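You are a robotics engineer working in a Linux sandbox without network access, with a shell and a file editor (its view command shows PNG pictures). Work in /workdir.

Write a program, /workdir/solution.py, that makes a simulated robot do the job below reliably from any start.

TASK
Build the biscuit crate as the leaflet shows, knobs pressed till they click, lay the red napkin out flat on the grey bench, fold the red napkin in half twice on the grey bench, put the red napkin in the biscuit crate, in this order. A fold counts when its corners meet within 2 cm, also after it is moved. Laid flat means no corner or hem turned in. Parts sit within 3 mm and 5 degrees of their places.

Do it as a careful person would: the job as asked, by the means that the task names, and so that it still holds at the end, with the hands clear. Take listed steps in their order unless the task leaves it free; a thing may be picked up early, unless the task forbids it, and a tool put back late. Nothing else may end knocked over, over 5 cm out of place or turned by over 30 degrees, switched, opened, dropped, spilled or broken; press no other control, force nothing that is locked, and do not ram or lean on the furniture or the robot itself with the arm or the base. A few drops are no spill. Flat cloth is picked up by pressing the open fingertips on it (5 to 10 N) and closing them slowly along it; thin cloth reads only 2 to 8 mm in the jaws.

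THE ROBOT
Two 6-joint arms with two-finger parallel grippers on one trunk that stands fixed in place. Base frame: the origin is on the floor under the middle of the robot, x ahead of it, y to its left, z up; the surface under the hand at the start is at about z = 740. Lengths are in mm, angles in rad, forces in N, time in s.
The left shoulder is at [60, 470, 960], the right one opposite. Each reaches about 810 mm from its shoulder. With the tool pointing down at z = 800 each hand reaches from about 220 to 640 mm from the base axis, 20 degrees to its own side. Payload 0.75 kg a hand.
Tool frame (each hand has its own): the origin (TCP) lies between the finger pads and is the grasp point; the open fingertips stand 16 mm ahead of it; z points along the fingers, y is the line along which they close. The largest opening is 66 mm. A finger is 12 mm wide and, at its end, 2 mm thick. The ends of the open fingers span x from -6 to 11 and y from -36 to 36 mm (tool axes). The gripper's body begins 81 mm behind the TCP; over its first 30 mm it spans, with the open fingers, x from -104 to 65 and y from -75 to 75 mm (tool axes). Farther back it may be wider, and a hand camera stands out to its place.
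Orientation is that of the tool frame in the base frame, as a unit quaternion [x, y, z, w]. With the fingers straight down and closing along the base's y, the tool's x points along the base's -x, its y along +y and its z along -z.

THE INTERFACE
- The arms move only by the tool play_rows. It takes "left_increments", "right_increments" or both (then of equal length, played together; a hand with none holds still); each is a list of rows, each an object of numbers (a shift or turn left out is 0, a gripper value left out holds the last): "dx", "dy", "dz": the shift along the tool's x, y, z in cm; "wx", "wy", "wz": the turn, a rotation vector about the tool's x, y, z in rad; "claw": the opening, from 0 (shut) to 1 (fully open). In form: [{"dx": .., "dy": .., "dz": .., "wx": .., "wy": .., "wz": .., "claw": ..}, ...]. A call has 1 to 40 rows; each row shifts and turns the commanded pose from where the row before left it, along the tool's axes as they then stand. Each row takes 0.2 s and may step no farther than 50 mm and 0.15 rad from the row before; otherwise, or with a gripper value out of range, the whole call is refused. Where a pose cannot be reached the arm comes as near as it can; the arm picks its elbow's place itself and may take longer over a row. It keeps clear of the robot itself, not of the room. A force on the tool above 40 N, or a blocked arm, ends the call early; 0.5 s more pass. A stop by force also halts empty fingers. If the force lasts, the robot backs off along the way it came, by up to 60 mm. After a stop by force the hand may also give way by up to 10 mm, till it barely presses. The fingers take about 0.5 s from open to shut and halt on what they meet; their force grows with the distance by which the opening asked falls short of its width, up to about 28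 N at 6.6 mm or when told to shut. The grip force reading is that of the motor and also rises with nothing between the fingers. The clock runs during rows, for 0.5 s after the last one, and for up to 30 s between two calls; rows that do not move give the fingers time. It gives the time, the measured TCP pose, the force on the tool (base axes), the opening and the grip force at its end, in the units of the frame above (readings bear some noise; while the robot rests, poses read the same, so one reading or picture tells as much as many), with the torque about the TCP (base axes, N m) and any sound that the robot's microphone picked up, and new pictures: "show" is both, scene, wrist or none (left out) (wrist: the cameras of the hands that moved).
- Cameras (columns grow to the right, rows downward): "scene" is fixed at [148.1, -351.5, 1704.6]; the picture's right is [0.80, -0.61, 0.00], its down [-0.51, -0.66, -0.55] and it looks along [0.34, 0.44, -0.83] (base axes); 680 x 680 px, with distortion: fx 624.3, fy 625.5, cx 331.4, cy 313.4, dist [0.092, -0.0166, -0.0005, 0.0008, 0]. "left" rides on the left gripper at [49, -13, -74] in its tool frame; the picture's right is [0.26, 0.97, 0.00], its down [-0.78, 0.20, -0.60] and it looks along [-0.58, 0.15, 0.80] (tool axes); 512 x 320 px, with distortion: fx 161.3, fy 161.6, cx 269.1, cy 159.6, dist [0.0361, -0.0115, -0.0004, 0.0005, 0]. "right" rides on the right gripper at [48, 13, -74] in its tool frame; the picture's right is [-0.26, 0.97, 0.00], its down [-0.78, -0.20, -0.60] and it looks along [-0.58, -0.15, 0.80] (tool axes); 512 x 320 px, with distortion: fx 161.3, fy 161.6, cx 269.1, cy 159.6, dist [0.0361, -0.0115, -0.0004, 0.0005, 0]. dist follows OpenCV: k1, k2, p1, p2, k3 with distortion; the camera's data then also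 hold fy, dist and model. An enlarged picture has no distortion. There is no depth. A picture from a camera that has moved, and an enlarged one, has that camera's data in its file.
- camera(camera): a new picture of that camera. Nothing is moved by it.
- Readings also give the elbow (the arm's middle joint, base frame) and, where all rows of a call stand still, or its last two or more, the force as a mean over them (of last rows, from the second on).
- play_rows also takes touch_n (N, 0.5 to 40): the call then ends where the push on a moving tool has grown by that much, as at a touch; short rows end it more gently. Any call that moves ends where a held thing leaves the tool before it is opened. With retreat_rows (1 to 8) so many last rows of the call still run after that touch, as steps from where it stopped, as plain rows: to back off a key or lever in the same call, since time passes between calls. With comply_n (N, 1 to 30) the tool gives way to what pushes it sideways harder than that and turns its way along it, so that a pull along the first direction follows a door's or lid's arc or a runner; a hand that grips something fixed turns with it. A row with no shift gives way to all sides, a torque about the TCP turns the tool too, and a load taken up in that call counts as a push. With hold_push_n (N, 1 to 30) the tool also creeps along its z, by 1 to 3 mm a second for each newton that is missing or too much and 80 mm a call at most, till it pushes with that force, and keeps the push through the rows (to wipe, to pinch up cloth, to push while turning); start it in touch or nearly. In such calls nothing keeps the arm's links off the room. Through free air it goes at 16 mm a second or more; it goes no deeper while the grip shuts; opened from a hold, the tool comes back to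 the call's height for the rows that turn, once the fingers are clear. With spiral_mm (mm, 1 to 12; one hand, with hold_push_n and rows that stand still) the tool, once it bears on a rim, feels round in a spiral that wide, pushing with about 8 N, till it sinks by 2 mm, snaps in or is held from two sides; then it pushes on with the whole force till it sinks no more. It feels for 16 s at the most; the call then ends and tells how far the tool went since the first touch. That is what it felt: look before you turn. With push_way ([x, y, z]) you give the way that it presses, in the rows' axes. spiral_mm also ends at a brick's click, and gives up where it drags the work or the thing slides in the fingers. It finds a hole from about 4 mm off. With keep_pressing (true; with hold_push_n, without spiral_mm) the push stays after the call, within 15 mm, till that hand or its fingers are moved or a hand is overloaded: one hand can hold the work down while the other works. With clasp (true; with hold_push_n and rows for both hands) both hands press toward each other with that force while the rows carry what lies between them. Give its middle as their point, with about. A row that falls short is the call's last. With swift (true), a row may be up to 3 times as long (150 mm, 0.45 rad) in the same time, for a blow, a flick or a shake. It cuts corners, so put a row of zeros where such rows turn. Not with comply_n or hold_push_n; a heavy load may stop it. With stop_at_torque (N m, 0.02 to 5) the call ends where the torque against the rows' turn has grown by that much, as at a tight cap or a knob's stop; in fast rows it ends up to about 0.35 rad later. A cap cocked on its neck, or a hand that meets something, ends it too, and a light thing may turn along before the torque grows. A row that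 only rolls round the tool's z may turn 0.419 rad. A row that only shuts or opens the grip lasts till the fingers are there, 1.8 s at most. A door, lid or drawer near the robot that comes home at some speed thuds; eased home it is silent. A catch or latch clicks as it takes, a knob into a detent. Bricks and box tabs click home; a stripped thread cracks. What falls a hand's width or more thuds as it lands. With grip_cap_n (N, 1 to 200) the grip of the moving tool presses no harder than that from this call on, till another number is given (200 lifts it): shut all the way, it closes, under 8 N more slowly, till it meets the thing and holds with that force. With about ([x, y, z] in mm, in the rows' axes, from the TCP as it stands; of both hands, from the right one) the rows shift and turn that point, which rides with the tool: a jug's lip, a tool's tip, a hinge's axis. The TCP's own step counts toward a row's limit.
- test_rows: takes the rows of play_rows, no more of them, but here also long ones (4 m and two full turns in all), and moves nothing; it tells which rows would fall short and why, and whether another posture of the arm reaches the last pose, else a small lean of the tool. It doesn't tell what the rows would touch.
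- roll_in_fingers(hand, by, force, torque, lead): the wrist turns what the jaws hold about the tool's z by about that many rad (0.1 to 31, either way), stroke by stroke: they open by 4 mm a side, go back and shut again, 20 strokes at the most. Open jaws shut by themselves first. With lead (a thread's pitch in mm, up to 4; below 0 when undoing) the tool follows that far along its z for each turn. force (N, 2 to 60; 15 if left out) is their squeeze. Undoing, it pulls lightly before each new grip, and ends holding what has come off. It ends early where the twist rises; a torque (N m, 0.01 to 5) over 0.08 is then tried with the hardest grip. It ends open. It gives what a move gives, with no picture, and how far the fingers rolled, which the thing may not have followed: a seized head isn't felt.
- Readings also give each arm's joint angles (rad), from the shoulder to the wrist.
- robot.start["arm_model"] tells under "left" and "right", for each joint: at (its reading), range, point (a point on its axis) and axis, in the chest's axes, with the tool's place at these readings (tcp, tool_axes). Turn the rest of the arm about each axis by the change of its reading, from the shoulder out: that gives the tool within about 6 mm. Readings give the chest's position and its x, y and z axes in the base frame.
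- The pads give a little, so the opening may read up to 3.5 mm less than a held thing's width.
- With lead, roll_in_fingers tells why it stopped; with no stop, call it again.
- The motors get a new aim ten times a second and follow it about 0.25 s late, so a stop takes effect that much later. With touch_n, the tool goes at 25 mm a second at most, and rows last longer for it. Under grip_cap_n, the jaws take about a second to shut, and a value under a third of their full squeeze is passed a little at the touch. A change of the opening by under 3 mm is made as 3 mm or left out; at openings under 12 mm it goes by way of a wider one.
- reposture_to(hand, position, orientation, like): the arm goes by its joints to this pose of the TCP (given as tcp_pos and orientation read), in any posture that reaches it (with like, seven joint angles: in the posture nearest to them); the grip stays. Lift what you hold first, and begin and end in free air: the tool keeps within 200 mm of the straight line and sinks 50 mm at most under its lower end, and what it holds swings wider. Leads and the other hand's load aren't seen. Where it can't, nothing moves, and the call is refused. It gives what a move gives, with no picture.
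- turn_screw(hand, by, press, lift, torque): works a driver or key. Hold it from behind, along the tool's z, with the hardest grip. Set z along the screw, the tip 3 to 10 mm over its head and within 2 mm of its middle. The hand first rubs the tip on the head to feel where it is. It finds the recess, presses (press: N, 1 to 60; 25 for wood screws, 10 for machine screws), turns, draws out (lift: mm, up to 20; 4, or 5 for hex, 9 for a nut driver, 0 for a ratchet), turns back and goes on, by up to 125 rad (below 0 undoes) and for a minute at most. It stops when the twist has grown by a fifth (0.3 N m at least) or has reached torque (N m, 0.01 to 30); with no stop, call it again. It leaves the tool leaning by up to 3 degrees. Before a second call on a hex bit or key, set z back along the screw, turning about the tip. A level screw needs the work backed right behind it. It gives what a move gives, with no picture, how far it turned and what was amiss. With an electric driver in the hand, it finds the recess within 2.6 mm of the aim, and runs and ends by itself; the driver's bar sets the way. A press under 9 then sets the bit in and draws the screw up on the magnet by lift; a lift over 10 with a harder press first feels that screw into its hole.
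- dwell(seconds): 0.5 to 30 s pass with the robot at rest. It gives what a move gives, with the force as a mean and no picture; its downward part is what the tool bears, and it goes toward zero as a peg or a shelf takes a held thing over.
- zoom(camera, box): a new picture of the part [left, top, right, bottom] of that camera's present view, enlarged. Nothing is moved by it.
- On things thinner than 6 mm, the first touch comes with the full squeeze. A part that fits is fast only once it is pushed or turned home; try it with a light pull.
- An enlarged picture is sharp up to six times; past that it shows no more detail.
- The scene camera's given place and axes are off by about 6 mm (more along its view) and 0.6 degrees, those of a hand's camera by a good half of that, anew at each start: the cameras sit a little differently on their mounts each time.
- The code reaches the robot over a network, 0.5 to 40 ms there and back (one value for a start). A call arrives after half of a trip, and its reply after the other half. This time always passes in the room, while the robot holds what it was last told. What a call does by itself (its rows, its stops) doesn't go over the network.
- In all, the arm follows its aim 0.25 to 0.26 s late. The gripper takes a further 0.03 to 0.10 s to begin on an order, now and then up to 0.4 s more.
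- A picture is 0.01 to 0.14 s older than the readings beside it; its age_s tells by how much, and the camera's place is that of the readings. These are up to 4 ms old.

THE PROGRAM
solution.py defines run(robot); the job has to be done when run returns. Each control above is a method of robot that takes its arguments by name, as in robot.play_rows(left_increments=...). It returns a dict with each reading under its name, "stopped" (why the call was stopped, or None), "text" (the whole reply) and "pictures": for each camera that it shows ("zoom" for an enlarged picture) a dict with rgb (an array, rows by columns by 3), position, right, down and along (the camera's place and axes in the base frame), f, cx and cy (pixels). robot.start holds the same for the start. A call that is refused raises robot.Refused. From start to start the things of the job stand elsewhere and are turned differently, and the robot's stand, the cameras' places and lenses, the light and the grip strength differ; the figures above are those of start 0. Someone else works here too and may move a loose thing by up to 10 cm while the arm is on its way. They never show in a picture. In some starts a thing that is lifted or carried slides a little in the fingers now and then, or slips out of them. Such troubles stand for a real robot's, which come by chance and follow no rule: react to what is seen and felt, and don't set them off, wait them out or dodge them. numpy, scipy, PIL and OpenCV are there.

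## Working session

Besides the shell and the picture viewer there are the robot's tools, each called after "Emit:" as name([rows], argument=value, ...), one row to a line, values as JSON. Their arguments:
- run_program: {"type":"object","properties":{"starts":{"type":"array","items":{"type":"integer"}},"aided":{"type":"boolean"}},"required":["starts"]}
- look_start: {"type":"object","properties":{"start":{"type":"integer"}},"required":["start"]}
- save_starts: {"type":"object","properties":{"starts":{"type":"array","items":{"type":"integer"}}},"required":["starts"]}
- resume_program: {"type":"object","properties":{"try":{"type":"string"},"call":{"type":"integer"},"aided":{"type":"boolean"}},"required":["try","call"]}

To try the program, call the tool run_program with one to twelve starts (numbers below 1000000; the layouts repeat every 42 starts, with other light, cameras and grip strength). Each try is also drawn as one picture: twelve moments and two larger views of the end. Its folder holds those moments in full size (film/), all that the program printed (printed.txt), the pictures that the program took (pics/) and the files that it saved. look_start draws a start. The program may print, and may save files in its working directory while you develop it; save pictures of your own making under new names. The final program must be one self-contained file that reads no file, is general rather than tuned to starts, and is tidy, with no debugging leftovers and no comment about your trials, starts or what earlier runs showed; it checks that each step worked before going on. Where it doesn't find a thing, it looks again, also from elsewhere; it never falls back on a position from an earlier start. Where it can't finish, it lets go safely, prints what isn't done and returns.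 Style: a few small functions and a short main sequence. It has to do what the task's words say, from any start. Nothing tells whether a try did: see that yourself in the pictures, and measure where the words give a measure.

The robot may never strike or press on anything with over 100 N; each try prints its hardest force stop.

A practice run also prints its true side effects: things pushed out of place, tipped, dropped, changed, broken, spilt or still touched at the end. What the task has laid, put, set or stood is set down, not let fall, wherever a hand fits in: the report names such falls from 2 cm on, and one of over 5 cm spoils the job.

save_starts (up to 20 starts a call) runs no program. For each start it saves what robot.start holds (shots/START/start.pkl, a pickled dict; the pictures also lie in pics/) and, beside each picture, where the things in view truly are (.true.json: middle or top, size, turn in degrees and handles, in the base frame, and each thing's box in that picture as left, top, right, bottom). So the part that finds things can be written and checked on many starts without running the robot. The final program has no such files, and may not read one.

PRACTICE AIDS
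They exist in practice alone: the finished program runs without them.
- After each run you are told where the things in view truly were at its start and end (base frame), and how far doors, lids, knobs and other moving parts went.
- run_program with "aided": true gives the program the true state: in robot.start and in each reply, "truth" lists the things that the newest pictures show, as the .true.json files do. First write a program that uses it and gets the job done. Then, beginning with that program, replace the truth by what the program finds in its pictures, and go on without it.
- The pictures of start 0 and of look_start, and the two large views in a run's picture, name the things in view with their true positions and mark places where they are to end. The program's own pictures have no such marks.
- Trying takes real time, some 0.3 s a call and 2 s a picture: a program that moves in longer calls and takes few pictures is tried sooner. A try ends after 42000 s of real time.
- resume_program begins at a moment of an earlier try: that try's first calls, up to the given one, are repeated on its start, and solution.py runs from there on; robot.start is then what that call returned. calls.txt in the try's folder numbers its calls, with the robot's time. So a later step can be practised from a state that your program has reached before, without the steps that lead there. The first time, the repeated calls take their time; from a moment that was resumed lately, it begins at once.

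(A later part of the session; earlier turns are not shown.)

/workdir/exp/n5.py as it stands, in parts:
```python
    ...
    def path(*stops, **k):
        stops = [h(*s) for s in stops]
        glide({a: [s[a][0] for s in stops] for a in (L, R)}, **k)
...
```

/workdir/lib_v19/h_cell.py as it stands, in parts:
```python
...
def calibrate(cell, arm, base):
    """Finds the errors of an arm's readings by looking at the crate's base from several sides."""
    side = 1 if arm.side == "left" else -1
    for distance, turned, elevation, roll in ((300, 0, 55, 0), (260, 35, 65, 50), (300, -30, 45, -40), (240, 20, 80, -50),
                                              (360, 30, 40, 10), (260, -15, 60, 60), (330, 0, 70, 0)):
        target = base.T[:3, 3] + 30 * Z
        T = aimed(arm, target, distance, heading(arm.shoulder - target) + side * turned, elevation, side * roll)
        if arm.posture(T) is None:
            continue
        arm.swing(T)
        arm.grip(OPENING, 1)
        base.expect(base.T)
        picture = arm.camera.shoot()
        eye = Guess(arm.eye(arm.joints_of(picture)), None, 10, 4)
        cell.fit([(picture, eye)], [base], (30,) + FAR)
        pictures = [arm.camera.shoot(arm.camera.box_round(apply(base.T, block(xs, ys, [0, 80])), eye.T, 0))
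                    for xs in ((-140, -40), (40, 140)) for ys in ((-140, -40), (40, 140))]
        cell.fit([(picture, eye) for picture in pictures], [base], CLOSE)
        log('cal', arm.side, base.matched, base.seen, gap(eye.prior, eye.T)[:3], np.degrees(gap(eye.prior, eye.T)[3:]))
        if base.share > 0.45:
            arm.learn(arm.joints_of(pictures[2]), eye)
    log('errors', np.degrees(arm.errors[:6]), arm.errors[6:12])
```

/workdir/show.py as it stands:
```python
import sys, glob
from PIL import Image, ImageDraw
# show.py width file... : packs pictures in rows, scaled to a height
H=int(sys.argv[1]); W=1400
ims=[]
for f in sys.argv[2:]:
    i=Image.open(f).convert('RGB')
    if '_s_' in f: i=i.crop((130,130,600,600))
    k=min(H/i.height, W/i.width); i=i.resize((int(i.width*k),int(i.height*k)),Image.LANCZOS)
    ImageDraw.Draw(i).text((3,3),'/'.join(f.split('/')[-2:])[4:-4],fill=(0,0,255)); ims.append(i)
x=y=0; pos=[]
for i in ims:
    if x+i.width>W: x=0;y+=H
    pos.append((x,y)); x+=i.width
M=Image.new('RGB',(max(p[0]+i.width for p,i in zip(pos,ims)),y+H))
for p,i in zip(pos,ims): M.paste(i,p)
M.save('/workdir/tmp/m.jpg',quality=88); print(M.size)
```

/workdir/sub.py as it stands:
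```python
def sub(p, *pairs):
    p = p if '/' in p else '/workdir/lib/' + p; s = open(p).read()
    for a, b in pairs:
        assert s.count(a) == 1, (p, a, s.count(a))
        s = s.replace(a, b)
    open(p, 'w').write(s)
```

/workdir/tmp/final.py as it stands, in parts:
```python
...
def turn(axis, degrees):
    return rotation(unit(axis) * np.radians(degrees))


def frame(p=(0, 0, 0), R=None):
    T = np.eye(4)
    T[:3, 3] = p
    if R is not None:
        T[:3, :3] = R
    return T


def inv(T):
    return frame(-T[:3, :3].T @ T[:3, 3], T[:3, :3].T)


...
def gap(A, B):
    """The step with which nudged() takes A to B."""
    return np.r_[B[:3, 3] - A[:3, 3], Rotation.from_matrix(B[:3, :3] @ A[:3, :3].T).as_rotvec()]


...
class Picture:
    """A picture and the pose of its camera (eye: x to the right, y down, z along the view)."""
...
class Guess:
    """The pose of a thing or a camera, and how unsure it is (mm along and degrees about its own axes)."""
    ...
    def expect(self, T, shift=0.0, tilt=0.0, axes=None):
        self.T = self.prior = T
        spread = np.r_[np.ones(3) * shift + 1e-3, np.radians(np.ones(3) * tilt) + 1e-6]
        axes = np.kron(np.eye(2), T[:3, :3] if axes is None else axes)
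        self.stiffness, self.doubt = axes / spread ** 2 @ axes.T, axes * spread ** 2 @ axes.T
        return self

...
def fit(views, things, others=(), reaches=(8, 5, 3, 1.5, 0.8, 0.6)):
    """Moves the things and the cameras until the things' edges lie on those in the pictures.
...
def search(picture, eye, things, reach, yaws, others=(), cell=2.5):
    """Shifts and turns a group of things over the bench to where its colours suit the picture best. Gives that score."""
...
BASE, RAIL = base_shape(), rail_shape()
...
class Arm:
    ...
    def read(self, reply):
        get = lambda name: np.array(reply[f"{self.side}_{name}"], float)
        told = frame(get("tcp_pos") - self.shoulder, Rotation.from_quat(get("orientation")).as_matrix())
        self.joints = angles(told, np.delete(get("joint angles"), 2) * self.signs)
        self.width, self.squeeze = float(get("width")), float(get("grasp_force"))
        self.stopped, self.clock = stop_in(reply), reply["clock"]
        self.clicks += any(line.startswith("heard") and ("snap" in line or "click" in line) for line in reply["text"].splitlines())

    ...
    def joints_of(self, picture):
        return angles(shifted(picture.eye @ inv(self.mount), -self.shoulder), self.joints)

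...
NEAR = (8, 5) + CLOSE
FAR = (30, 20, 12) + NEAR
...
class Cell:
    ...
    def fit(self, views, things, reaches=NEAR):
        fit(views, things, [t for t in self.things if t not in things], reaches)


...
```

View /workdir/tmp/m.jpg

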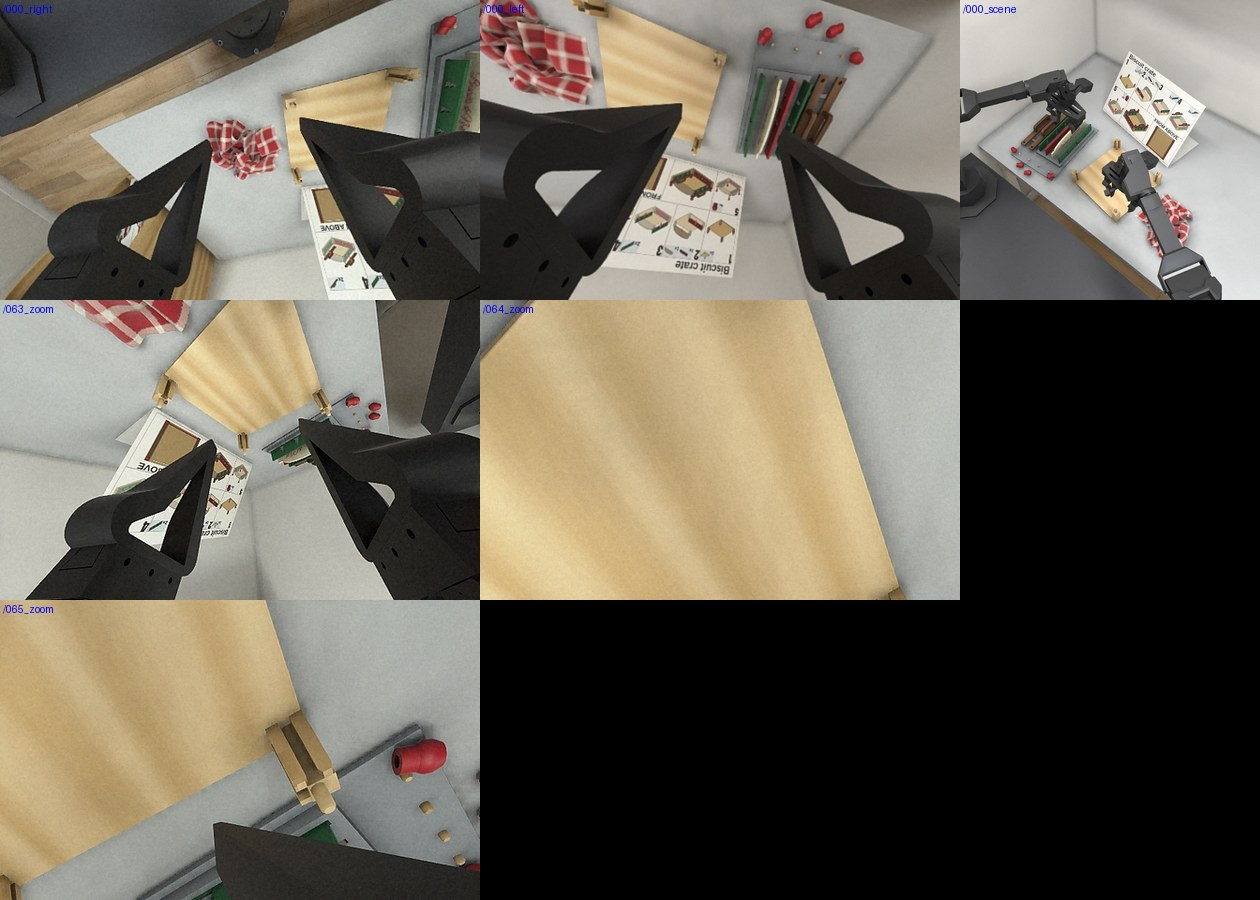

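```bash
cd /workdir && cat lib/i_find.py; cat runs/158_start53/pics/063_zoom.json | head -c 600; echo; cat fake.py | head -60; grep -h "errors" runs/15[0-9]_*/log.txt | grep -v "NAP" | head -50
```

```text
# ---------------------------------------------------------------- finding the parts

KIT = ((GREEN, -90, 8), (CREAM, -55, 8), (RED, -20, 8), (GREEN, 15, 8), (RAIL, 53, 20), (RAIL, 96, 20))   # as they stand on their board


def survey(cell):
    """Finds the base and the board of parts, and with them the scene camera's true place."""
    clear_view(cell, (450, 90))
    picture = cell.scene.shoot()
    base = Guess(frame([450, 100, BENCH]), BASE)
    parts = [Guess(frame([475, 400 + y, BENCH + z]), shape) for shape, y, z in KIT]
    rack = Guess(parts[1].T @ frame(17.5 * Y), RACK)
    scores = search(picture, picture.eye, [base], 250, range(-45, 45, 3)), search(picture, picture.eye, parts + [rack], 220, range(-30, 31, 3))
    cell.things = [base, *parts, rack]
    views = cell.views([base.corners, np.vstack([p.corners for p in parts])], trust=25)
    for reaches in (NEAR, CLOSE):
        base.expect(base.T, (8, 8, 0), (0, 0, 3))
        for part in parts:
            part.expect(part.T, (8, 8, 0), (0.2, 0, 2))
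        cell.fit(views, [base, *parts], reaches)
    rack.T = parts[1].T @ frame(17.5 * Y)
    cell.scene_eye = views[0][1].T
    draw('survey', views, cell.things[:-1], cell.things)
    log('survey', *scores, [round(t.share, 2) for t in cell.things], deg(gap(views[0][1].prior, views[0][1].T)))
    cell.base, cell.rack = base, rack
    cell.left.wall = max(cell.left.wall, parts[-1].T[1, 3] + 100)
    park(cell.right)
    return parts
{"position": [369.3, -35.7, 1014.2], "right": [-0.8126, 0.5828, 0.0045], "down": [0.2963, 0.4064, 0.8643], "along": [0.5019, 0.7036, -0.503], "f": 152.9, "cx": 271.2, "cy": 158.7, "age_s": 0.038}
exec(open('load.py').read())
class FakeRobot:
    start = pickle.load(open('shots/3/start.pkl','rb'))
cell = Cell(FakeRobot); L, R = cell.arms
cell.room_over = relief([])
  28 #54 errors [ 1.7  0.1  0.3 -2.7 -2.1 -1.5] [-16.8  -9.8   1.1   4.8  -2.7  -5.2]
  43 #83 errors [ 1.5  0.2 -0.3 -3.5 -0.6  2. ] [-5.4 -5.4 -2.1 -2.4  2.2 -0.6]
  27 #54 errors [-0.7 -0.1 -0.4 -0.3  0.4 -4.6] [ 1.3 -4.5 -2.5 -2.  -1.3  2.6]
  41 #83 errors [-1.7 -0.6  1.1  3.4 -0.8  4.2] [-7.  -6.2 -3.3 -2.3 -4.3 -0.4]
  26 #54 errors [ 1.6 -0.2  0.5 -3.  -0.6  0.6] [-4.8 32.1  0.2  0.  -0.1 -4.8]
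  41 #83 errors [ 0.4  0.2 -0.4  1.3  1.8 -2.6] [10.1 26.5 -0.1 -0.3  1.1  1.9]
  26 #54 errors [-0.4  0.4 -0.6  0.8  1.   2.9] [-2.  -8.4 -1.3 -0.7 -0.4  1. ]
  40 #83 errors [0. 0. 0. 0. 0. 0.] [0. 0. 0. 0. 0. 0.]
 139 #177 errors [0. 0. 0. 0. 0. 0.] [0. 0. 0. 0. 0. 0.]
  26 #54 errors [ 1.3 -0.1 -0.1 -3.2 -0.3 -0.5] [-11.7   6.4  -1.3   2.3  -1.3  -0.7]
  41 #83 errors [ 1.7  0.   0.3 -4.7  0.5 -1.7] [-3.2  8.2 -1.9 -0.2  0.   1.3]
  27 #54 errors [ 0.4  0.  -0.3 -1.3  1.8 -3.7] [ 9.1 14.2 -1.8 -7.2  0.3  4.7]
  41 #83 errors [-0.2  0.2  0.1 -0.1 -1.7 -4.1] [-2.4 13.8  0.5 -5.3  1.9  4.5]
 182 #180 errors [-0.2 -0.1  0.4 -0.1 -1.7 -4.1] [-1.1 15.1 -1.8 -5.3  2.4  3.2]
  31 #56 errors [-0.9 -0.1 -0.3  0.4  1.5 -0.5] [23.2 29.8 -2.5  0.9 -2.5 -0.8]
  46 #85 errors [-1.2  0.2 -0.3  2.6 -0.2  0.9] [ 7.9 23.8  1.3 -1.3  0.3  2. ]
  28 #54 errors [-0.3  0.  -0.3  1.5 -1.2 -1.4] [-25.   -8.4  -2.   -1.6   2.6   2.9]
  43 #83 errors [ 0.2  0.1 -0.5  0.7 -0.2  0.6] [-17.3 -10.1  -1.9  -1.3  -1.1   1.1]
  26 #54 errors [-0.1  0.1 -0.1  0.1  0.8  0.9] [14.8  1.9 -1.3 -2.4  0.   1.4]
  40 #83 errors [-0.5  0.   0.1  0.7 -0.7 -0.8] [ 7.2  2.4 -0.4  0.9  2.  -2.4]
  26 #54 errors [ 0.7 -0.2  0.3 -0.4 -0.2  2.4] [-6.6 -4.1 -0.9  1.  -1.  -1.8]
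  41 #83 errors [ 1.2  0.4 -0.8 -1.3 -0.7 -1.2] [-1.4 -6.9  0.2 -1.  -4.6  0.9]
  27 #54 errors [-0.3  0.1 -0.1  0.9  0.1 -5.5] [-5.7 -4.  -1.2  2.   1.9 -2.9]
  42 #83 errors [-0.6  0.1 -0.2  2.2 -2.9  3. ] [-14.7  -5.4  -1.1   2.1   2.3   0.3]
  30 #56 errors [ 0.8 -0.1  0.1 -1.4  0.   1.2] [-15.4 -24.3  -1.    0.3  -1.8  -2.1]
  35 #64 errors [ 1.2 -0.2  0.3 -2.6 -1.8  1.6] [ -6.4 -12.4  -1.1   8.6  -1.   -2.5]
 178 #176 errors [ 1.3 -0.   0.4 -2.3 -1.9  1.6] [ -9.  -23.2  -4.6  -4.3   0.7  -1.5]
```

```bash
cd /workdir && cat > tmp/c53.py <<'EOF'
import sys,glob,json,pickle,time; sys.path.insert(0,'/workdir')
exec(''.join(open(f).read() for f in sorted(glob.glob('lib/[a-z]_*.py'))))
np.set_printoptions(precision=1,suppress=True)
base=Guess(frame([470.1,104,740],turn(Z,-8.3)),BASE)
for f in sorted(glob.glob('runs/158_start53/pics/0[0-9][0-9]_zoom.json')):
    d=json.load(open(f))
    if d['f']>170: continue
    d['rgb']=cv2.imread(f[:-4]+'png')[...,::-1]
    p=Picture(d,(0.972,0.994,0.964))
    eye=Guess(p.eye,None,10,4); t=time.time()
    seen=Guess(base.T,BASE); s=search(p,eye.T,[seen],100,range(-18,19,3))
    eye.T=base.T@inv(seen.T)@eye.T
    g0=gap(eye.prior,eye.T)
    fit([(p,eye)],[base],(),(30,)+FAR)
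    g=gap(eye.prior,eye.T)
    print(f[-13:],round(s,2),g0[:3],np.degrees(g0[3:]),round(base.share,2),g[:3],np.degrees(g[3:]),round(time.time()-t,1))
EOF
python3 tmp/c53.py
```

```text
009_zoom.json 0.82 [12.4 10.4  0. ] [ 0. -0. -6.] 0.83 [ 0.9 -7.2 -1.4] [ 1.7 -0.8 -3.4] 0.2
017_zoom.json 0.78 [-1.6  0.8  0. ] [-0.  0. -3.] 0.75 [-1.2 -8.  -1.3] [ 1.8 -0.3 -3.1] 0.2
024_zoom.json 0.81 [19.1  1.   0. ] [ 0. -0. -6.] 0.79 [-0.9 -8.9 -2.8] [ 0.5 -1.6 -3.5] 0.2
032_zoom.json 0.76 [-1.6 -3.1  0. ] [ 0. -0. -3.] 0.8 [-4.8 -7.1 -3.8] [ 1.2 -0.6 -3.5] 0.2
039_zoom.json 0.82 [5.9 8.9 0. ] [ 0. -0. -3.] 0.84 [-0.1 -7.3 -0.4] [ 2.6 -1.5 -2.4] 0.4
047_zoom.json 0.73 [3.9 3.8 0. ] [-0.  0. -3.] 0.67 [-0.3 -8.1 -1.6] [ 1.4 -0.8 -3.4] 0.2
054_zoom.json 0.85 [ 1.7 -0.6  0. ] [-0.  0. -3.] 0.78 [-0.3 -6.1 -2.4] [ 1.  -0.5 -3.4] 0.2
063_zoom.json 0.84 [-54.4  14.5   0. ] [ -0.   0. -12.] 0.25 [-5.6 -6.5  1.8] [-1.   4.  -4.2] 0.4
071_zoom.json 0.66 [-61.7   7.5   0. ] [ -0.   0. -12.] 0.23 [ 0.7 -8.4 -0.7] [-0.3  1.8 -2. ] 0.2
078_zoom.json 0.72 [-42.7   7.2   0. ] [ 0.  0. -9.] 0.33 [-5.8 -9.4  5.4] [-1.   5.  -5.1] 0.2
086_zoom.json 0.74 [-26.2  -7.7   0. ] [ 0. -0. -9.] 0.35 [ -4.1 -14.    4.1] [ 0.3  3.2 -4.3] 0.2
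```

```bash
cd /workdir && cat >> tmp/c53.py <<'EOF'
    for use_search in (0,1):
      for reaches in ((30,)+FAR,(12,8)+NEAR):
        eye=Guess(base.T@inv(seen.T)@p.eye if use_search else p.eye,None,10,4); out=[]
        for k in range(4):
            fit([(p,eye.expect(eye.T,10,4))],[base],(),reaches); out.append(round(base.share,2))
        g=gap(p.eye,eye.T)
        print('     ',use_search,reaches[0],out,g[:3],np.degrees(g[3:]))
EOF
python3 tmp/c53.py | tail -25
```

```text
054_zoom.json 0.85 [ 1.7 -0.6  0. ] [-0.  0. -3.] 0.78 [-0.3 -6.1 -2.4] [ 1.  -0.5 -3.4] 0.2
      0 30 [0.77, 0.78, 0.82, 0.82] [-2.  -8.8 -2.2] [ 1.5 -0.7 -3.3]
      0 12 [0.78, 0.78, 0.81, 0.82] [-2.  -8.8 -2.2] [ 1.5 -0.7 -3.3]
      1 30 [0.77, 0.79, 0.82, 0.82] [-2.  -8.7 -2.2] [ 1.4 -0.7 -3.3]
      1 12 [0.78, 0.78, 0.81, 0.83] [-2.  -8.8 -2.2] [ 1.4 -0.7 -3.3]
063_zoom.json 0.84 [-54.4  14.5   0. ] [ -0.  -0. -12.] 0.25 [-5.6 -6.5  1.8] [-1.   4.  -4.2] 0.2
      0 30 [0.11, 0.39, 0.86, 0.87] [-12.3 -20.3   4.1] [ 3.1  6.1 -7.2]
      0 12 [0.21, 0.2, 0.5, 0.87] [-11.7 -18.9   5.5] [ 2.8  6.3 -7.3]
      1 30 [0.6, 0.66, 0.68, 0.89] [-16.9 -18.    3.4] [ 2.9  5.4 -7.6]
      1 12 [0.6, 0.65, 0.69, 0.88] [-16.9 -17.9   3.5] [ 2.9  5.4 -7.6]
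071_zoom.json 0.66 [-61.7   7.5   0. ] [ -0.  -0. -12.] 0.23 [ 0.7 -8.4 -0.7] [-0.3  1.8 -2. ] 0.2
      0 30 [0.2, 0.24, 0.33, 0.82] [ -9.2 -22.4   9.8] [ 3.   6.6 -6.6]
      0 12 [0.2, 0.24, 0.31, 0.48] [ 2.8 -1.2 15. ] [ 0.7  7.5 -5. ]
      1 30 [0.39, 0.43, 0.45, 0.52] [-59.  -17.3   4.9] [ 3.4 -0.8 -9.8]
      1 12 [0.4, 0.44, 0.48, 0.53] [-58.3 -17.3   5. ] [ 3.4 -0.7 -9.7]
078_zoom.json 0.72 [-42.7   7.2   0. ] [-0. -0. -9.] 0.33 [-5.8 -9.4  5.4] [-1.   5.  -5.1] 0.2
      0 30 [0.19, 0.29, 0.81, 0.82] [-14.9 -15.5  -2.5] [ 3.4  6.  -8. ]
      0 12 [0.12, 0.12, 0.13, 0.13] [-2.9  0.7  1.5] [-0.3 -1.1 -0.4]
      1 30 [0.55, 0.62, 0.7, 0.76] [-17.1  -9.9   0.2] [ 2.6  5.7 -8.5]
      1 12 [0.56, 0.65, 0.69, 0.75] [-16.8 -10.1   0.4] [ 2.6  5.8 -8.5]
086_zoom.json 0.74 [-26.2  -7.7   0. ] [ 0. -0. -9.] 0.35 [ -4.1 -14.    4.1] [ 0.3  3.2 -4.3] 0.2
      0 30 [0.33, 0.82, 0.83, 0.82] [ -0.3 -30.8  -1.5] [ 3.8  5.3 -7.8]
      0 12 [0.19, 0.42, 0.83, 0.82] [ -0.4 -30.8  -1.5] [ 3.8  5.3 -7.8]
      1 30 [0.41, 0.63, 0.81, 0.82] [ -0.5 -30.9  -1.7] [ 3.8  5.3 -7.8]
      1 12 [0.44, 0.58, 0.81, 0.81] [ -0.7 -30.9  -1.7] [ 3.8  5.2 -7.8]
```

```bash
cd /workdir && cat > tmp/e.py <<'EOF'
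import sys; sys.path.insert(0,'/workdir')
from sub import sub
sub('lib/h_cell.py',
("""        eye = Guess(arm.eye(arm.joints_of(picture)), None, 10, 4)
        cell.fit([(picture, eye)], [base], (30,) + FAR)
""","""        eye = Guess(arm.eye(arm.joints_of(picture)))
        for _ in range(2 if len(arm.sightings) > 1 else 8):
            cell.fit([(picture, eye.expect(eye.T, 10, 4))], [base], (30,) + FAR)
"""))
EOF
python3 tmp/e.py; awk '/CHECKPOINT walls/,/CHECKPOINT built/' runs/158_start45/log.txt | cut -c1-230 | head -150
```

```text
 334 #349 CHECKPOINT walls
 334 #350 == knob 4
 338 #354 spots [295.7 485.1 259.5 238.9 270.5 411.7 313.  344.1]
 345 #361 knob [295.7 485.1 754. ] [0.95, 0.51, 0.35, 0.46] [289.4 481.2 756. ] tilt 80.77 156.86
 345 #362 crate 0 0.73 [ 0.1  0.7 -0.1]
 345 #362 rise 2.94
 345 #362 plan 5.83
 358 #369 pick 0.79 [-0.9 -0.5  1.7] [0.2 0.4 0.1] tool [ 0.4 -0.3 -0.9] [-0.9  0.3 -0.4]
 360 #370 at l p [285.3 486.4 769.3] err [1.4 1.9 0.4] [ 0.5 -0.2  0.3] F [-4.4 -2.6  5.3] w 30.90
 362 #371 shut l p [285.5 486.2 769.4] err [1.7 1.6 0.5] [ 0.4 -0.2  0.1] F [-3.6 -1.2  2.8] w 20.70
 363 #372    TRUTH red corner knob [302. 489. 779.]
 365 #373 seat [290.5 190.9 806.6] tool [ 0.3 -0.7 -0.6] [ 0.2 -0.5  0.8]
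 366 #374    raised left 7.50 7.50
 367 #376    REFUSED swing left [ 0.1 -0.5  2.6 -0.5  0.7  0.9] [-0.6 -0.2  2.6 -1.9  0.6 -0.7] it found no way there; nothing moved
 382 #384   peg 0.36 [0.53, 0.59] moved [ 2.3  1.6  0.1  1.3  1.7 -0. ] off [ 3.8  1.6 26.7] axis [ 1.5 -1.1] err [1.5 0.1 1.5] F [ 0.8 -1.3  5.2]
 385 #388   peg 0.38 [0.5, 0.63] moved [ 0.9  0.7  0.2  0.6 -2.5 -0. ] off [ 0.4 -0.2 17.1] axis [-2.6 -0.8] err [-0.5 -1.   0.9] F [ 1.7 -0.6  5.4]
 389 #391   peg 0.30 [0.51, 0.62] moved [ 0.1 -0.2  0.5  1.1  0.5  0. ] off [ 4.3 -4.6 10.7] axis [-0.5  0.5] err [ 3.9 -3.8  8.9] F [-6.7  3.1 17.4]
 395 #394   peg 0.31 [0.48, 0.59] moved [ 0.1 -0.5  0.2  1.3  1.  -0. ] off [ 5.3 -7.1  9.1] axis [-0.1  0.2] err [ 4.9 -5.9  7.5] F [-1.7 -2.4  9.5]
 400 #399   peg 0.29 [0.36, 0.57] moved [ 0.  -1.8  1.2  3.8  1.5  0. ] off [ 0.5 -1.5 26.6] axis [ 1.4 -3.7] err [0.4 0.3 0.4] F [ 0.5 -1.   5. ]
 403 #403   peg 0.33 [0.42, 0.6] moved [-0.1  0.1  0.   0.1  1.3 -0. ] off [ 0.5 -0.6 16.5] axis [ 1.3 -0. ] err [ 0.6 -0.7  0.5] F [-3.8  2.1  5.8]
 407 #406   peg 0.33 [0.44, 0.61] moved [-0.1  0.4 -0.2 -0.2  0.1 -0. ] off [ 1.7 -2.6  6.2] axis [-0.5  0.9] err [ 1.7 -2.8  5.2] F [-7.7  9.2 16.3]
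 413 #409   peg 0.42 [0.42, 0.6] moved [-0.5 -0.  -1.3 -0.3 -0.4  0. ] off [ 1.8 -3.9  4.7] axis [-1.   1.3] err [ 2.1 -3.5  4.7] F [-7.3  7.1 12.1]
 418 #414   peg 0.31 [0.21, 0.56] moved [-1.6 -0.7  1.   2.  -2.8 -0. ] off [-3.9 -0.5 24.9] axis [-2.5 -2.3] err [-2.2  0.1 -1. ] F [-1.3 -1.   5. ]
 422 #418   peg 0.33 [0.24, 0.59] moved [-0.3 -0.1  0.1  0.3  0.9 -0. ] off [ 1.3 -0.3 17.5] axis [ 0.9 -0. ] err [ 1.5 -0.1  1.3] F [-3.8  2.4  5.5]
 425 #421   peg 0.27 [0.23, 0.56] moved [-0.6  0.2  0.1 -0.4 -1.4  0. ] off [ 4.1 -4.2 11. ] axis [-2.6  2.1] err [ 4.3 -3.9  9.4] F [-5.3  1.7 19.3]
 431 #424   peg 0.29 [0.26, 0.51] moved [-0.2  0.5 -0.  -1.7 -0.5 -0. ] off [ 6.2 -5.4  8.9] axis [-1.8  3.3] err [ 5.9 -5.4  7.4] F [ 0.3 -5.7  7.7]
 436 #429   peg 0.28 [0.2, 0.52] moved [-0.2  0.7  0.  -2.  -1.8  0. ] off [-2.1  2.  23. ] axis [-1.5  1.7] err [-1.8  1.2 -1.9] F [-2.5  0.6  5.3]
 439 #433   peg 0.27 [0.24, 0.52] moved [ 0.1  0.1  0.  -0.4 -0.3 -0. ] off [ 1.5 -1.5 16.6] axis [-0.5  0.3] err [ 1.3 -1.6  0.6] F [-5.3  3.2  5.1]
 442 #436   peg 0.26 [0.27, 0.53] moved [ 0.1  0.   0.1 -0.5 -0.4  0. ] off [ 1.8 -4.4  7.7] axis [-1.   1.6] err [ 1.6 -4.1  6.3] F [-5.   2.1 12.6]
 448 #439   peg 0.30 [0.25, 0.52] moved [ 0.5  0.1 -0.1 -1.5  0.3 -0. ] off [ 2.6 -5.6  5.6] axis [-0.4  2.4] err [ 2.  -5.4  4.5] F [-3.3 -3.2  7.1]
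 451 #440    TRUTH green fir side [394. -28. 775.]
 451 #440    TRUTH red star side [286.  95. 775.]
 454 #444   peg 0.28 [0.18, 0.46] moved [ 0.3  0.2 -0.  -1.2 -0.1 -0. ] off [ 1.2  0.3 25.6] axis [-0.2  1.4] err [0.9 0.2 0.6] F [ 1.8 -1.7  5.2]
 456 #448   peg 0.27 [0.23, 0.47] moved [ 0.1 -0.1  0.1 -0.3 -0.5 -0. ] off [ 0.9 -0.6 16.8] axis [-0.6  0.2] err [ 0.8 -0.5  0.7] F [-4.   2.5  5.4]
 460 #451   peg 0.25 [0.24, 0.53] moved [ 0.1 -0.4  0.2 -0.4  0.7 -0. ] off [ 0.4 -2.1  4.4] axis [0.4 0.7] err [ 0.2 -1.5  3.1] F [-7.7  5.2 11.5]
 464 #454 press plan 0.00 left [ 0.  0. -1.] [0.7 0.7 0. ]
 465 #455    raised left 10.00 10.00
 472 #461   press look 0.39 [1.9 1.1 0. ]
 478 #465   lean 6 off [ 3.1 -1.7  5. ] F [ 3.4 -2.8 25.4] w 3.70
 480 #466   lean 10 off [ 3.3 -1.6  4.9] F [ 3.4 -2.3 26.8] w 3.70
 481 #467   lean 14 off [ 3.7 -1.8  4.8] F [ 5.2 -6.4 36.5] w 3.70
 482 #468   lean 18 off [ 3.9 -1.8  5. ] F [ 4.7 -4.3 37.7] w 3.70
 483 #469    STOP play_rows stopped in row 3 (left hand): the force on the tool passed its limit at 41 N (the readings are from after the stop); the commanded pose is now the mea
 483 #469   lean 21 off [ 4.1 -2.   4.9] F [ 0.5 -0.5  5.2] w 3.70
 486 #471 press plan 0.00 left [ 0.  0. -1.] [0.7 0.7 0. ]
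 490 #476   press look 0.32 [2.  0.9 0. ]
 496 #480   lean 6 off [ 3.  -1.3  5.1] F [ 0.7  0.8 23.5] w 5.10
 497 #481   lean 10 off [ 3.3 -1.2  4.9] F [ 2.8 -1.6 29.5] w 5.10
 498 #482   lean 14 off [ 3.5 -1.2  4.9] F [ 2.7 -1.4 35.3] w 5.10
 499 #483   lean 18 off [ 3.5 -1.3  5. ] F [ 2.3 -1.4 36.4] w 5.10
 500 #484    STOP play_rows stopped in row 3 (left hand): the force on the tool passed its limit at 40 N (the readings are from after the stop); the commanded pose is now the mea
 500 #484   lean 21 off [ 3.8 -1.6  4.8] F [ 1.9 -1.7  5. ] w 5.40
 504 #486 press plan 0.00 left [ 0.  0. -1.] [0.7 0.7 0. ]
 508 #491   press look 0.02 [0.4 0.4 0. ]
 509 #492 NO CLICK
 509 #492 == knob 3
 511 #496 spots [259.4 238.9 270.5 411.7 313.1 344.1 273.2 -35.2 295.3 263. ]
 518 #502 knob [259.4 238.9 754. ] [0.88, 0.23, 0.5, 0.2] [258.6 238.5 748.9] tilt 83.79 -36.01
 518 #503 crate 0 0.37 [ 3.   6.7 -1.3]
 518 #503 rise 1.87
 518 #503 plan inf
 518 #503 plan rest 82 0.96
 529 #507 pick 0.80 [-0.7 -0.   0.8] [-0.1 -0.1 -0.1] tool [ 0. -0. -1.] [-0.8  0.6 -0. ]
 532 #508 at l p [262.8 234.1 761.6] err [-0.4 -0.5  1. ] [-0.  -0.1 -0. ] F [ 2.2 -0.5  4.2] w 30.90
 534 #509 shut l p [263.5 233.8 761.2] err [ 0.3 -0.7  0.6] [ 0.  -0.3 -0.2] F [ 2.7 -1.7  6.1] w 20.70
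 535 #510    TRUTH red corner knob [267. 247. 770.]
 540 #513    TRUTH red corner knob [395. 373. 797.]
 543 #514    TRUTH red corner knob [396. 373. 771.]
 548 #516 == knob 3
 550 #520 spots [313.2 344.2 388.9 367.9 270.7 411.9 277.9  98.9 275.6 182.5 289.6 253.4]
 558 #526 knob [313.2 344.2 754. ] [0.87, 0.25, 0.42, 0.25] [309.1 339.5 756.3] tilt 82.65 -0.78
 558 #527 crate 0 0.41 [ 3.7 -0.2 -0.1]
 558 #527 rise 2.45
 558 #527 plan 4.69
 568 #532 pick 0.99 [-0.3 -0.4  1.5] [ 0.   0.3 -0.1] tool [-0.6  0.  -0.8] [-0.8  0.   0.6]
 570 #533 at l p [324.3 338.1 768.5] err [ 2.  -0.9  1.2] [ 0.1 -0.1  0.2] F [-7.1  2.6  4.2] w 30.90
 572 #534 shut l p [324.6 337.6 768.3] err [ 2.4 -1.4  1.1] [-0.2 -0.2 -0.1] F [-2.   1.1  7.5] w 20.70
 574 #535    TRUTH red corner knob [319. 346. 779.]
 575 #536 seat [516.9 -42.3 806.6] tool [ 0.3 -0.7 -0.7] [-0.3  0.6 -0.7]
 575 #536    raised left 5.00 5.00
 582 #543   peg 0.83 [0.2, 0.52] moved [-0.2 -2.4 -4.5 -0.   0.9  0. ] off [-2.8 -2.7 17. ] axis [ 1.2 -0.3] err [-2.4 -0.5 -3.4] F [ 0.6 -0.4  2.9]
 585 #547   peg 0.79 [0.18, 0.55] moved [-0.5  0.1 -0.1 -0.5  0.5 -0. ] off [-1.7 -0.6 13.4] axis [0.4 0.5] err [-1.3 -0.7 -2.5] F [ 0.8 -0.9  3.7]
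 588 #550   peg 0.76 [0.2, 0.61] moved [ 0.4  0.1  0.1  0.3 -0.8 -0. ] off [0.8 0.5 0.7] axis [-0.7 -0.3] err [ 0.4  0.4 -0.4] F [ 1.2 -0.9  4.3]
 592 #553    TRUTH red corner knob [619. -69. 753.]
 592 #553 press plan 6.25 right [ 0.2  0.2 -0.9] [-0.7  0.7  0. ]
 595 #554    TRUTH red corner knob [610. -85. 751.]
 599 #558   press look 0.00 [0. 0. 0.]
 603 #560 press plan 6.25 right [ 0.2  0.2 -0.9] [-0.7  0.7  0. ]
 608 #564   press look 0.00 [0. 0. 0.]
 611 #566 press plan 6.25 right [ 0.2  0.2 -0.9] [-0.7  0.7  0. ]
 616 #570   press look 0.00 [0. 0. 0.]
 619 #572 NO CLICK
 619 #572 == knob 2
 622 #576 spots [270.7 411.9 391.2 368.4 283.9 118.3 291.1 250.9 277.5 143.6]
 630 #583 knob [270.7 411.9 754. ] [0.86, 0.28, 0.38, 0.3] [265.9 411.9 748.6] tilt 103.39 -119.39
 630 #584 crate 0 0.48 [0.5 0.5 0.1]
 630 #584 rise 3.49
 630 #584 plan 7.51
 643 #590 pick 0.62 [ 0.2 -1.   1. ] [-0.7  0.6 -0.8] tool [ 0.2  0.7 -0.7] [-0.4 -0.6 -0.7]
 645 #591 at l p [264.4 399.3 767.1] err [ 1.4 -1.5  7.1] [ 0.  -1.5  0.5] F [-14.3   3.1  35.8] w 28.90
 647 #592 shut l p [264.4 400.1 764.4] err [ 1.5 -0.7  4.4] [ 0.4 -0.5 -0.1] F [-11.    2.2  23.8] w 20.40
 648 #593    TRUTH red corner knob [277. 420. 765.]
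 650 #594 seat [288.  -29.1 806.6] tool [-0.4 -0.8 -0.5] [-0.2 -0.4  0.9]
 650 #594    raised left 12.50 12.50
 659 #601   peg 0.68 [0.24, 0.51] moved [-2.9 -3.  -2.3 -0.6  6.   0. ] off [-2.5 -2.6 22. ] axis [5.9 0.3] err [ 0.3  0.3 -0.7] F [ 0.  -1.3  3.9]
 662 #605   peg 0.81 [0.32, 0.51] moved [-0.5 -0.1 -0.3 -0.5  0.4 -0. ] off [-0.8  0.3 14.7] axis [0.  0.3] err [-0.4  0.2 -1. ] F [ 2.  -0.5  2.2]
 666 #608   peg 0.74 [0.25, 0.53] moved [ 0.1 -0.3 -0.3  0.2  0.6  0. ] off [ 0.  -0.8  1.6] axis [ 0.5 -0.1] err [-0.  -0.5  0.9] F [-3.8  5.4  3.8]
 670 #611 press plan 0.16 left [ 0.  -0.1 -1. ] [0.9 0.5 0. ]
 671 #612    raised left 5.00 5.00
 677 #618   press look 0.61 [ 0.7 -2.1  0. ]
 684 #622   lean 6 off [-0.6 -1.5  2.7] F [ 1.8 -4.6 20.9] w 5.10
 685 #623   lean 10 off [-0.7 -1.1  2.7] F [ 1.4 -3.1 23.6] w 5.10
 687 #624   lean 14 off [-0.7 -1.1  2.8] F [-3.9 10.9 21. ] w 5.10
 688 #625   lean 18 off [-0.7 -1.1  2.7] F [ 0.2  0.8 31.4] w 5.10
 690 #626   lean 21 off [-0.8 -1.1  2.7] F [ 2.4 -7.1 37.2] w 5.10
 691 #627    STOP play_rows stopped in row 3 (left hand): the force on the tool passed its limit at 40 N (the readings are from after the stop); the commanded pose is now the mea
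 691 #627   lean 24 off [-0.2 -0.9  2.7] F [-2.4  6.6  0.4] w 5.10
 694 #629 press plan 0.16 left [ 0.  -0.1 -1. ] [0.9 0.5 0. ]
 699 #634   press look 0.61 [ 1.  -2.7  0. ]
 705 #638   lean 6 off [ 0.2 -0.2  2.7] F [ 2.  -6.  19.7] w 3.70
 707 #639   lean 10 off [ 0.2 -0.3  2.8] F [-2.5  6.2 20.8] w 3.70
 708 #640   lean 14 off [ 0.2 -0.3  2.8] F [ 0.6 -2.7 28.4] w 3.70
 710 #641   lean 18 off [ 0.1 -0.2  2.8] F [ 1.2 -2.3 31.4] w 3.70
 711 #642   lean 21 off [ 0.  -0.3  2.8] F [ 0.2 -0.5 34.4] w 3.70
 712 #643    STOP play_rows stopped in row 3 (left hand): the force on the tool passed its limit at 41 N (the readings are from after the stop); the commanded pose is now the mea
 712 #643   lean 24 off [ 0.5 -0.2  2.9] F [-3.2  6.8  0.1] w 3.70
 716 #645 press plan 0.16 left [ 0.  -0.1 -1. ] [0.9 0.5 0. ]
 720 #650   press look 0.61 [ 1.2 -2.8  0. ]
 727 #654   lean 6 off [ 1.1 -0.5  3.1] F [-0.5  0.3 19.5] w 3.40
 728 #655   lean 10 off [ 1.1 -0.3  3.1] F [-3.2  6.4 22.3] w 3.40
 730 #656   lean 14 off [ 1.1 -0.2  3. ] F [ 3.4 -6.9 29.6] w 3.40
 731 #657   lean 18 off [ 1.  -0.1  3.1] F [ 1.4 -3.3 32.3] w 3.40
 733 #658   lean 21 off [ 1.  -0.2  3.2] F [ 0.3 -0.2 34. ] w 3.40
 734 #659    STOP play_rows stopped in row 3 (left hand): the force on the tool passed its limit at 40 N (the readings are from after the stop); the commanded pose is now the mea
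 734 #659   lean 24 off [1.5 0.2 3. ] F [-2.3  6.8 -1.4] w 3.40
 737 #661 NO CLICK
 737 #661 == knob 1
 740 #665 spots [391.4 368.6 284.1 118.3 290.8 250.3 277.6 144. ]
 747 #671 knob [391.4 368.6 770. ] [0.59, 0.26, 0.23, 0.3] [387.3 367.  768.8] tilt 95.93 -85.83
 747 #672 crate 0 0.44 [ 0.8  0.6 -0.2]
 747 #672 rise 2.23
 747 #672 plan 5.22
 751 #673    raised left 2.50 2.50
 759 #679 pick 0.43 [ 0.9  0.  -0.3] [ 0.1 -0.1  1.1] tool [-0.   0.7 -0.7] [ 0.1 -0.7 -0.7]
 762 #680 at l p [389.9 357.4 778. ] err [ 1.1 -1.2  0. ] [ 0.1 -0.2 -0.2] F [-7.3  4.   4.2] w 30.60
 764 #681 shut l p [390.3 357.1 777.9] err [ 1.5 -1.5 -0.1] [-0.1 -0.2 -0.3] F [-5.5  3.8  4. ] w 20.70
 767 #683 seat [531.3 188.3 806.6] tool [-0.1 -0.8 -0.6] [-0.1 -0.6  0.8]
 767 #683    raised left 10.00 10.00
 775 #690   peg 0.64 [0.2, 0.43] moved [ 1.6 -0.7 -0.7 -3.7 -1.8 -0. ] off [ 1.5  1.2 21. ] axis [-1.7  3.2] err [-0.1  1.7 -3.2] F [-2.3  0.6  2.8]
 778 #694   peg 0.65 [0.22, 0.43] moved [-0.2 -0.4 -0.1 -2.5 -0.2 -0. ] off [ 2.3 -2.2 16.6] axis [-0.8  2.4] err [ 2.2 -1.8  0.7] F [0.8 0.4 2.1]
```

```bash
cd /workdir && d=runs/158_start45; ls $d/v0[3-7]*_{peg,press}.jpg | tr '\n' ' '; python3 show.py 230 $d/v0384_peg.jpg $d/v0391_peg.jpg $d/v0451_peg.jpg $d/v0461_press.jpg $d/v0491_press.jpg $d/v0547_peg.jpg $d/v0550_peg.jpg $d/v0608_peg.jpg $d/v0618_press.jpg; sed -n 1,400p $d/log.txt | awk '/== part brown/,/CHECKPOINT walls/' | cut -c1-200
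```

```text
runs/158_start45/v0384_peg.jpg runs/158_start45/v0388_peg.jpg runs/158_start45/v0391_peg.jpg runs/158_start45/v0394_peg.jpg runs/158_start45/v0399_peg.jpg runs/158_start45/v0403_peg.jpg runs/158_start45/v0406_peg.jpg runs/158_start45/v0409_peg.jpg runs/158_start45/v0414_peg.jpg runs/158_start45/v0418_peg.jpg runs/158_start45/v0421_peg.jpg runs/158_start45/v0424_peg.jpg runs/158_start45/v0429_peg.jpg runs/158_start45/v0433_peg.jpg runs/158_start45/v0436_peg.jpg runs/158_start45/v0439_peg.jpg runs/158_start45/v0444_peg.jpg runs/158_start45/v0448_peg.jpg runs/158_start45/v0451_peg.jpg runs/158_start45/v0461_press.jpg runs/158_start45/v0476_press.jpg runs/158_start45/v0491_press.jpg runs/158_start45/v0543_peg.jpg runs/158_start45/v0547_peg.jpg runs/158_start45/v0550_peg.jpg runs/158_start45/v0558_press.jpg runs/158_start45/v0564_press.jpg runs/158_start45/v0570_press.jpg runs/158_start45/v0601_peg.jpg runs/158_start45/v0605_peg.jpg runs/158_start45/v0608_peg.jpg runs/158_start45/v0618_press.jpg runs/158_start45/v0634_press.jpg runs/158_start45/v0650_press.jpg runs/158_start45/v0690_peg.jpg runs/158_start45/v0694_peg.jpg runs/158_start45/v0697_peg.jpg runs/158_start45/v0705_press.jpg runs/158_start45/v0711_press.jpg runs/158_start45/v0717_press.jpg (1104, 1380)
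 266 #277 == part brown 0 1
 266 #277 plan 0.24 0.00
 271 #281 take 0.42 [-0.3  2.3 -0.   0.  -0.  -0.1]
 275 #283 shut l p [469.9 437.3 792. ] err [-0.2 -0.  -0. ] [-0.1 -0.1  0. ] F [-5.5 -0.3  4.1] w 8.20
 278 #285 lifted l p [469.  437.9 929.7] err [-1.1  0.6 -0.3] [-0.2  0.1 -0.2] F [ 0.5  0.3 -5.9] w 8.20
 285 #294   watch 0.55 0.71 part [-2.2 -0.1 -2.5  0.5 -0.1 -0. ] base [ 0.2  0.1 -0. ] err [-0.6 -1.  -0.5] F [ 1.8 -0.4  3.5]
 285 #294    misfit 33.00 [-3.  -1.7 30.  -3.  -0.9 30. ]
 289 #300   watch 0.63 0.71 part [-0.  -0.1  0.4  0.3  0.1  0. ] base [ 0.   0.2 -0. ] err [ 0.5  0.9 -0.5] F [ 0.5 -1.3  2.8]
 289 #300    misfit 25.00 [ 0.4  0.4 25.   0.4  1.  24.8]
 293 #305   watch 0.61 0.72 part [ 0.4 -0.  -0.2  0.  -0.   0. ] base [-0.  -0.1 -0. ] err [ 0.2 -0.4  0. ] F [ 0.8 -0.5  3.8]
 293 #305    misfit in [ 0.5 -0.4  8.9  0.5 -0.4  8.7]
 296 #310   watch 0.66 0.74 part [-0.  -0.1  0.1  0.1  0.1  0. ] base [ 0.3 -0.   0. ] err [ 0.7 -0.2  4.2] F [-1.   0.  14.3]
 296 #310    misfit down [ 0.4 -0.3  0.3  0.4 -0.2  0.1]
 300 #313 == part brown 0 -1
 300 #313 plan 3.44 1.93
 304 #317 take 0.49 [-0.3  2.3 -0.   0.  -0.  -0.1]
 308 #319 shut l p [469.1 481.2 790.3] err [-0.6  1.  -0.5] [ 0.1  0.1 -0. ] F [3.2 0.  4.4] w 8.80
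 311 #321 lifted l p [469.1 481.  929.9] err [-0.6  0.8 -0.1] [-0.   0.  -0.1] F [-0.2 -0.5 -6.1] w 8.50
 319 #330   watch 0.69 0.68 part [ 4.3  0.3 -3.4  1.4 -0.9  0.1] base [-0.7 -0.8  0. ] err [-1.3  0.5 -2.8] F [-0.3 -0.1  2.3]
 319 #330    misfit 33.00 [-3.4 -2.4 28.  -3.4 -1.  25.6]
 322 #336   watch 0.71 0.69 part [-0.1  0.4  0.2  0.4 -0.  -0. ] base [0.1 0.  0. ] err [-1.3 -1.1 -0.3] F [  8.8 -17.9  -1.9]
 322 #336    misfit 25.00 [ 1.6  1.  24.5  1.6  0.4 25.2]
 327 #341   watch 0.62 0.72 part [ 0.6 -0.  -0.5 -0.5  0.1  0. ] base [-0.   0.5  0.1] err [-0.1  0.7 -1.6] F [-0.2 -0.2  2.5]
 327 #341    misfit in [-0.4 -0.3  6.6 -0.4 -0.4  7.1]
 330 #346   watch 0.60 0.68 part [-0.4  0.2  0.6  0.2  0.6  0.1] base [-0.1 -0.5  0.1] err [ 0.7 -0.7  3.2] F [ 1.  -4.6  8.9]
 330 #346    misfit down [-0.5  0.3 -0.1 -0.5 -0.1 -0.2]
 334 #349 CHECKPOINT walls
```

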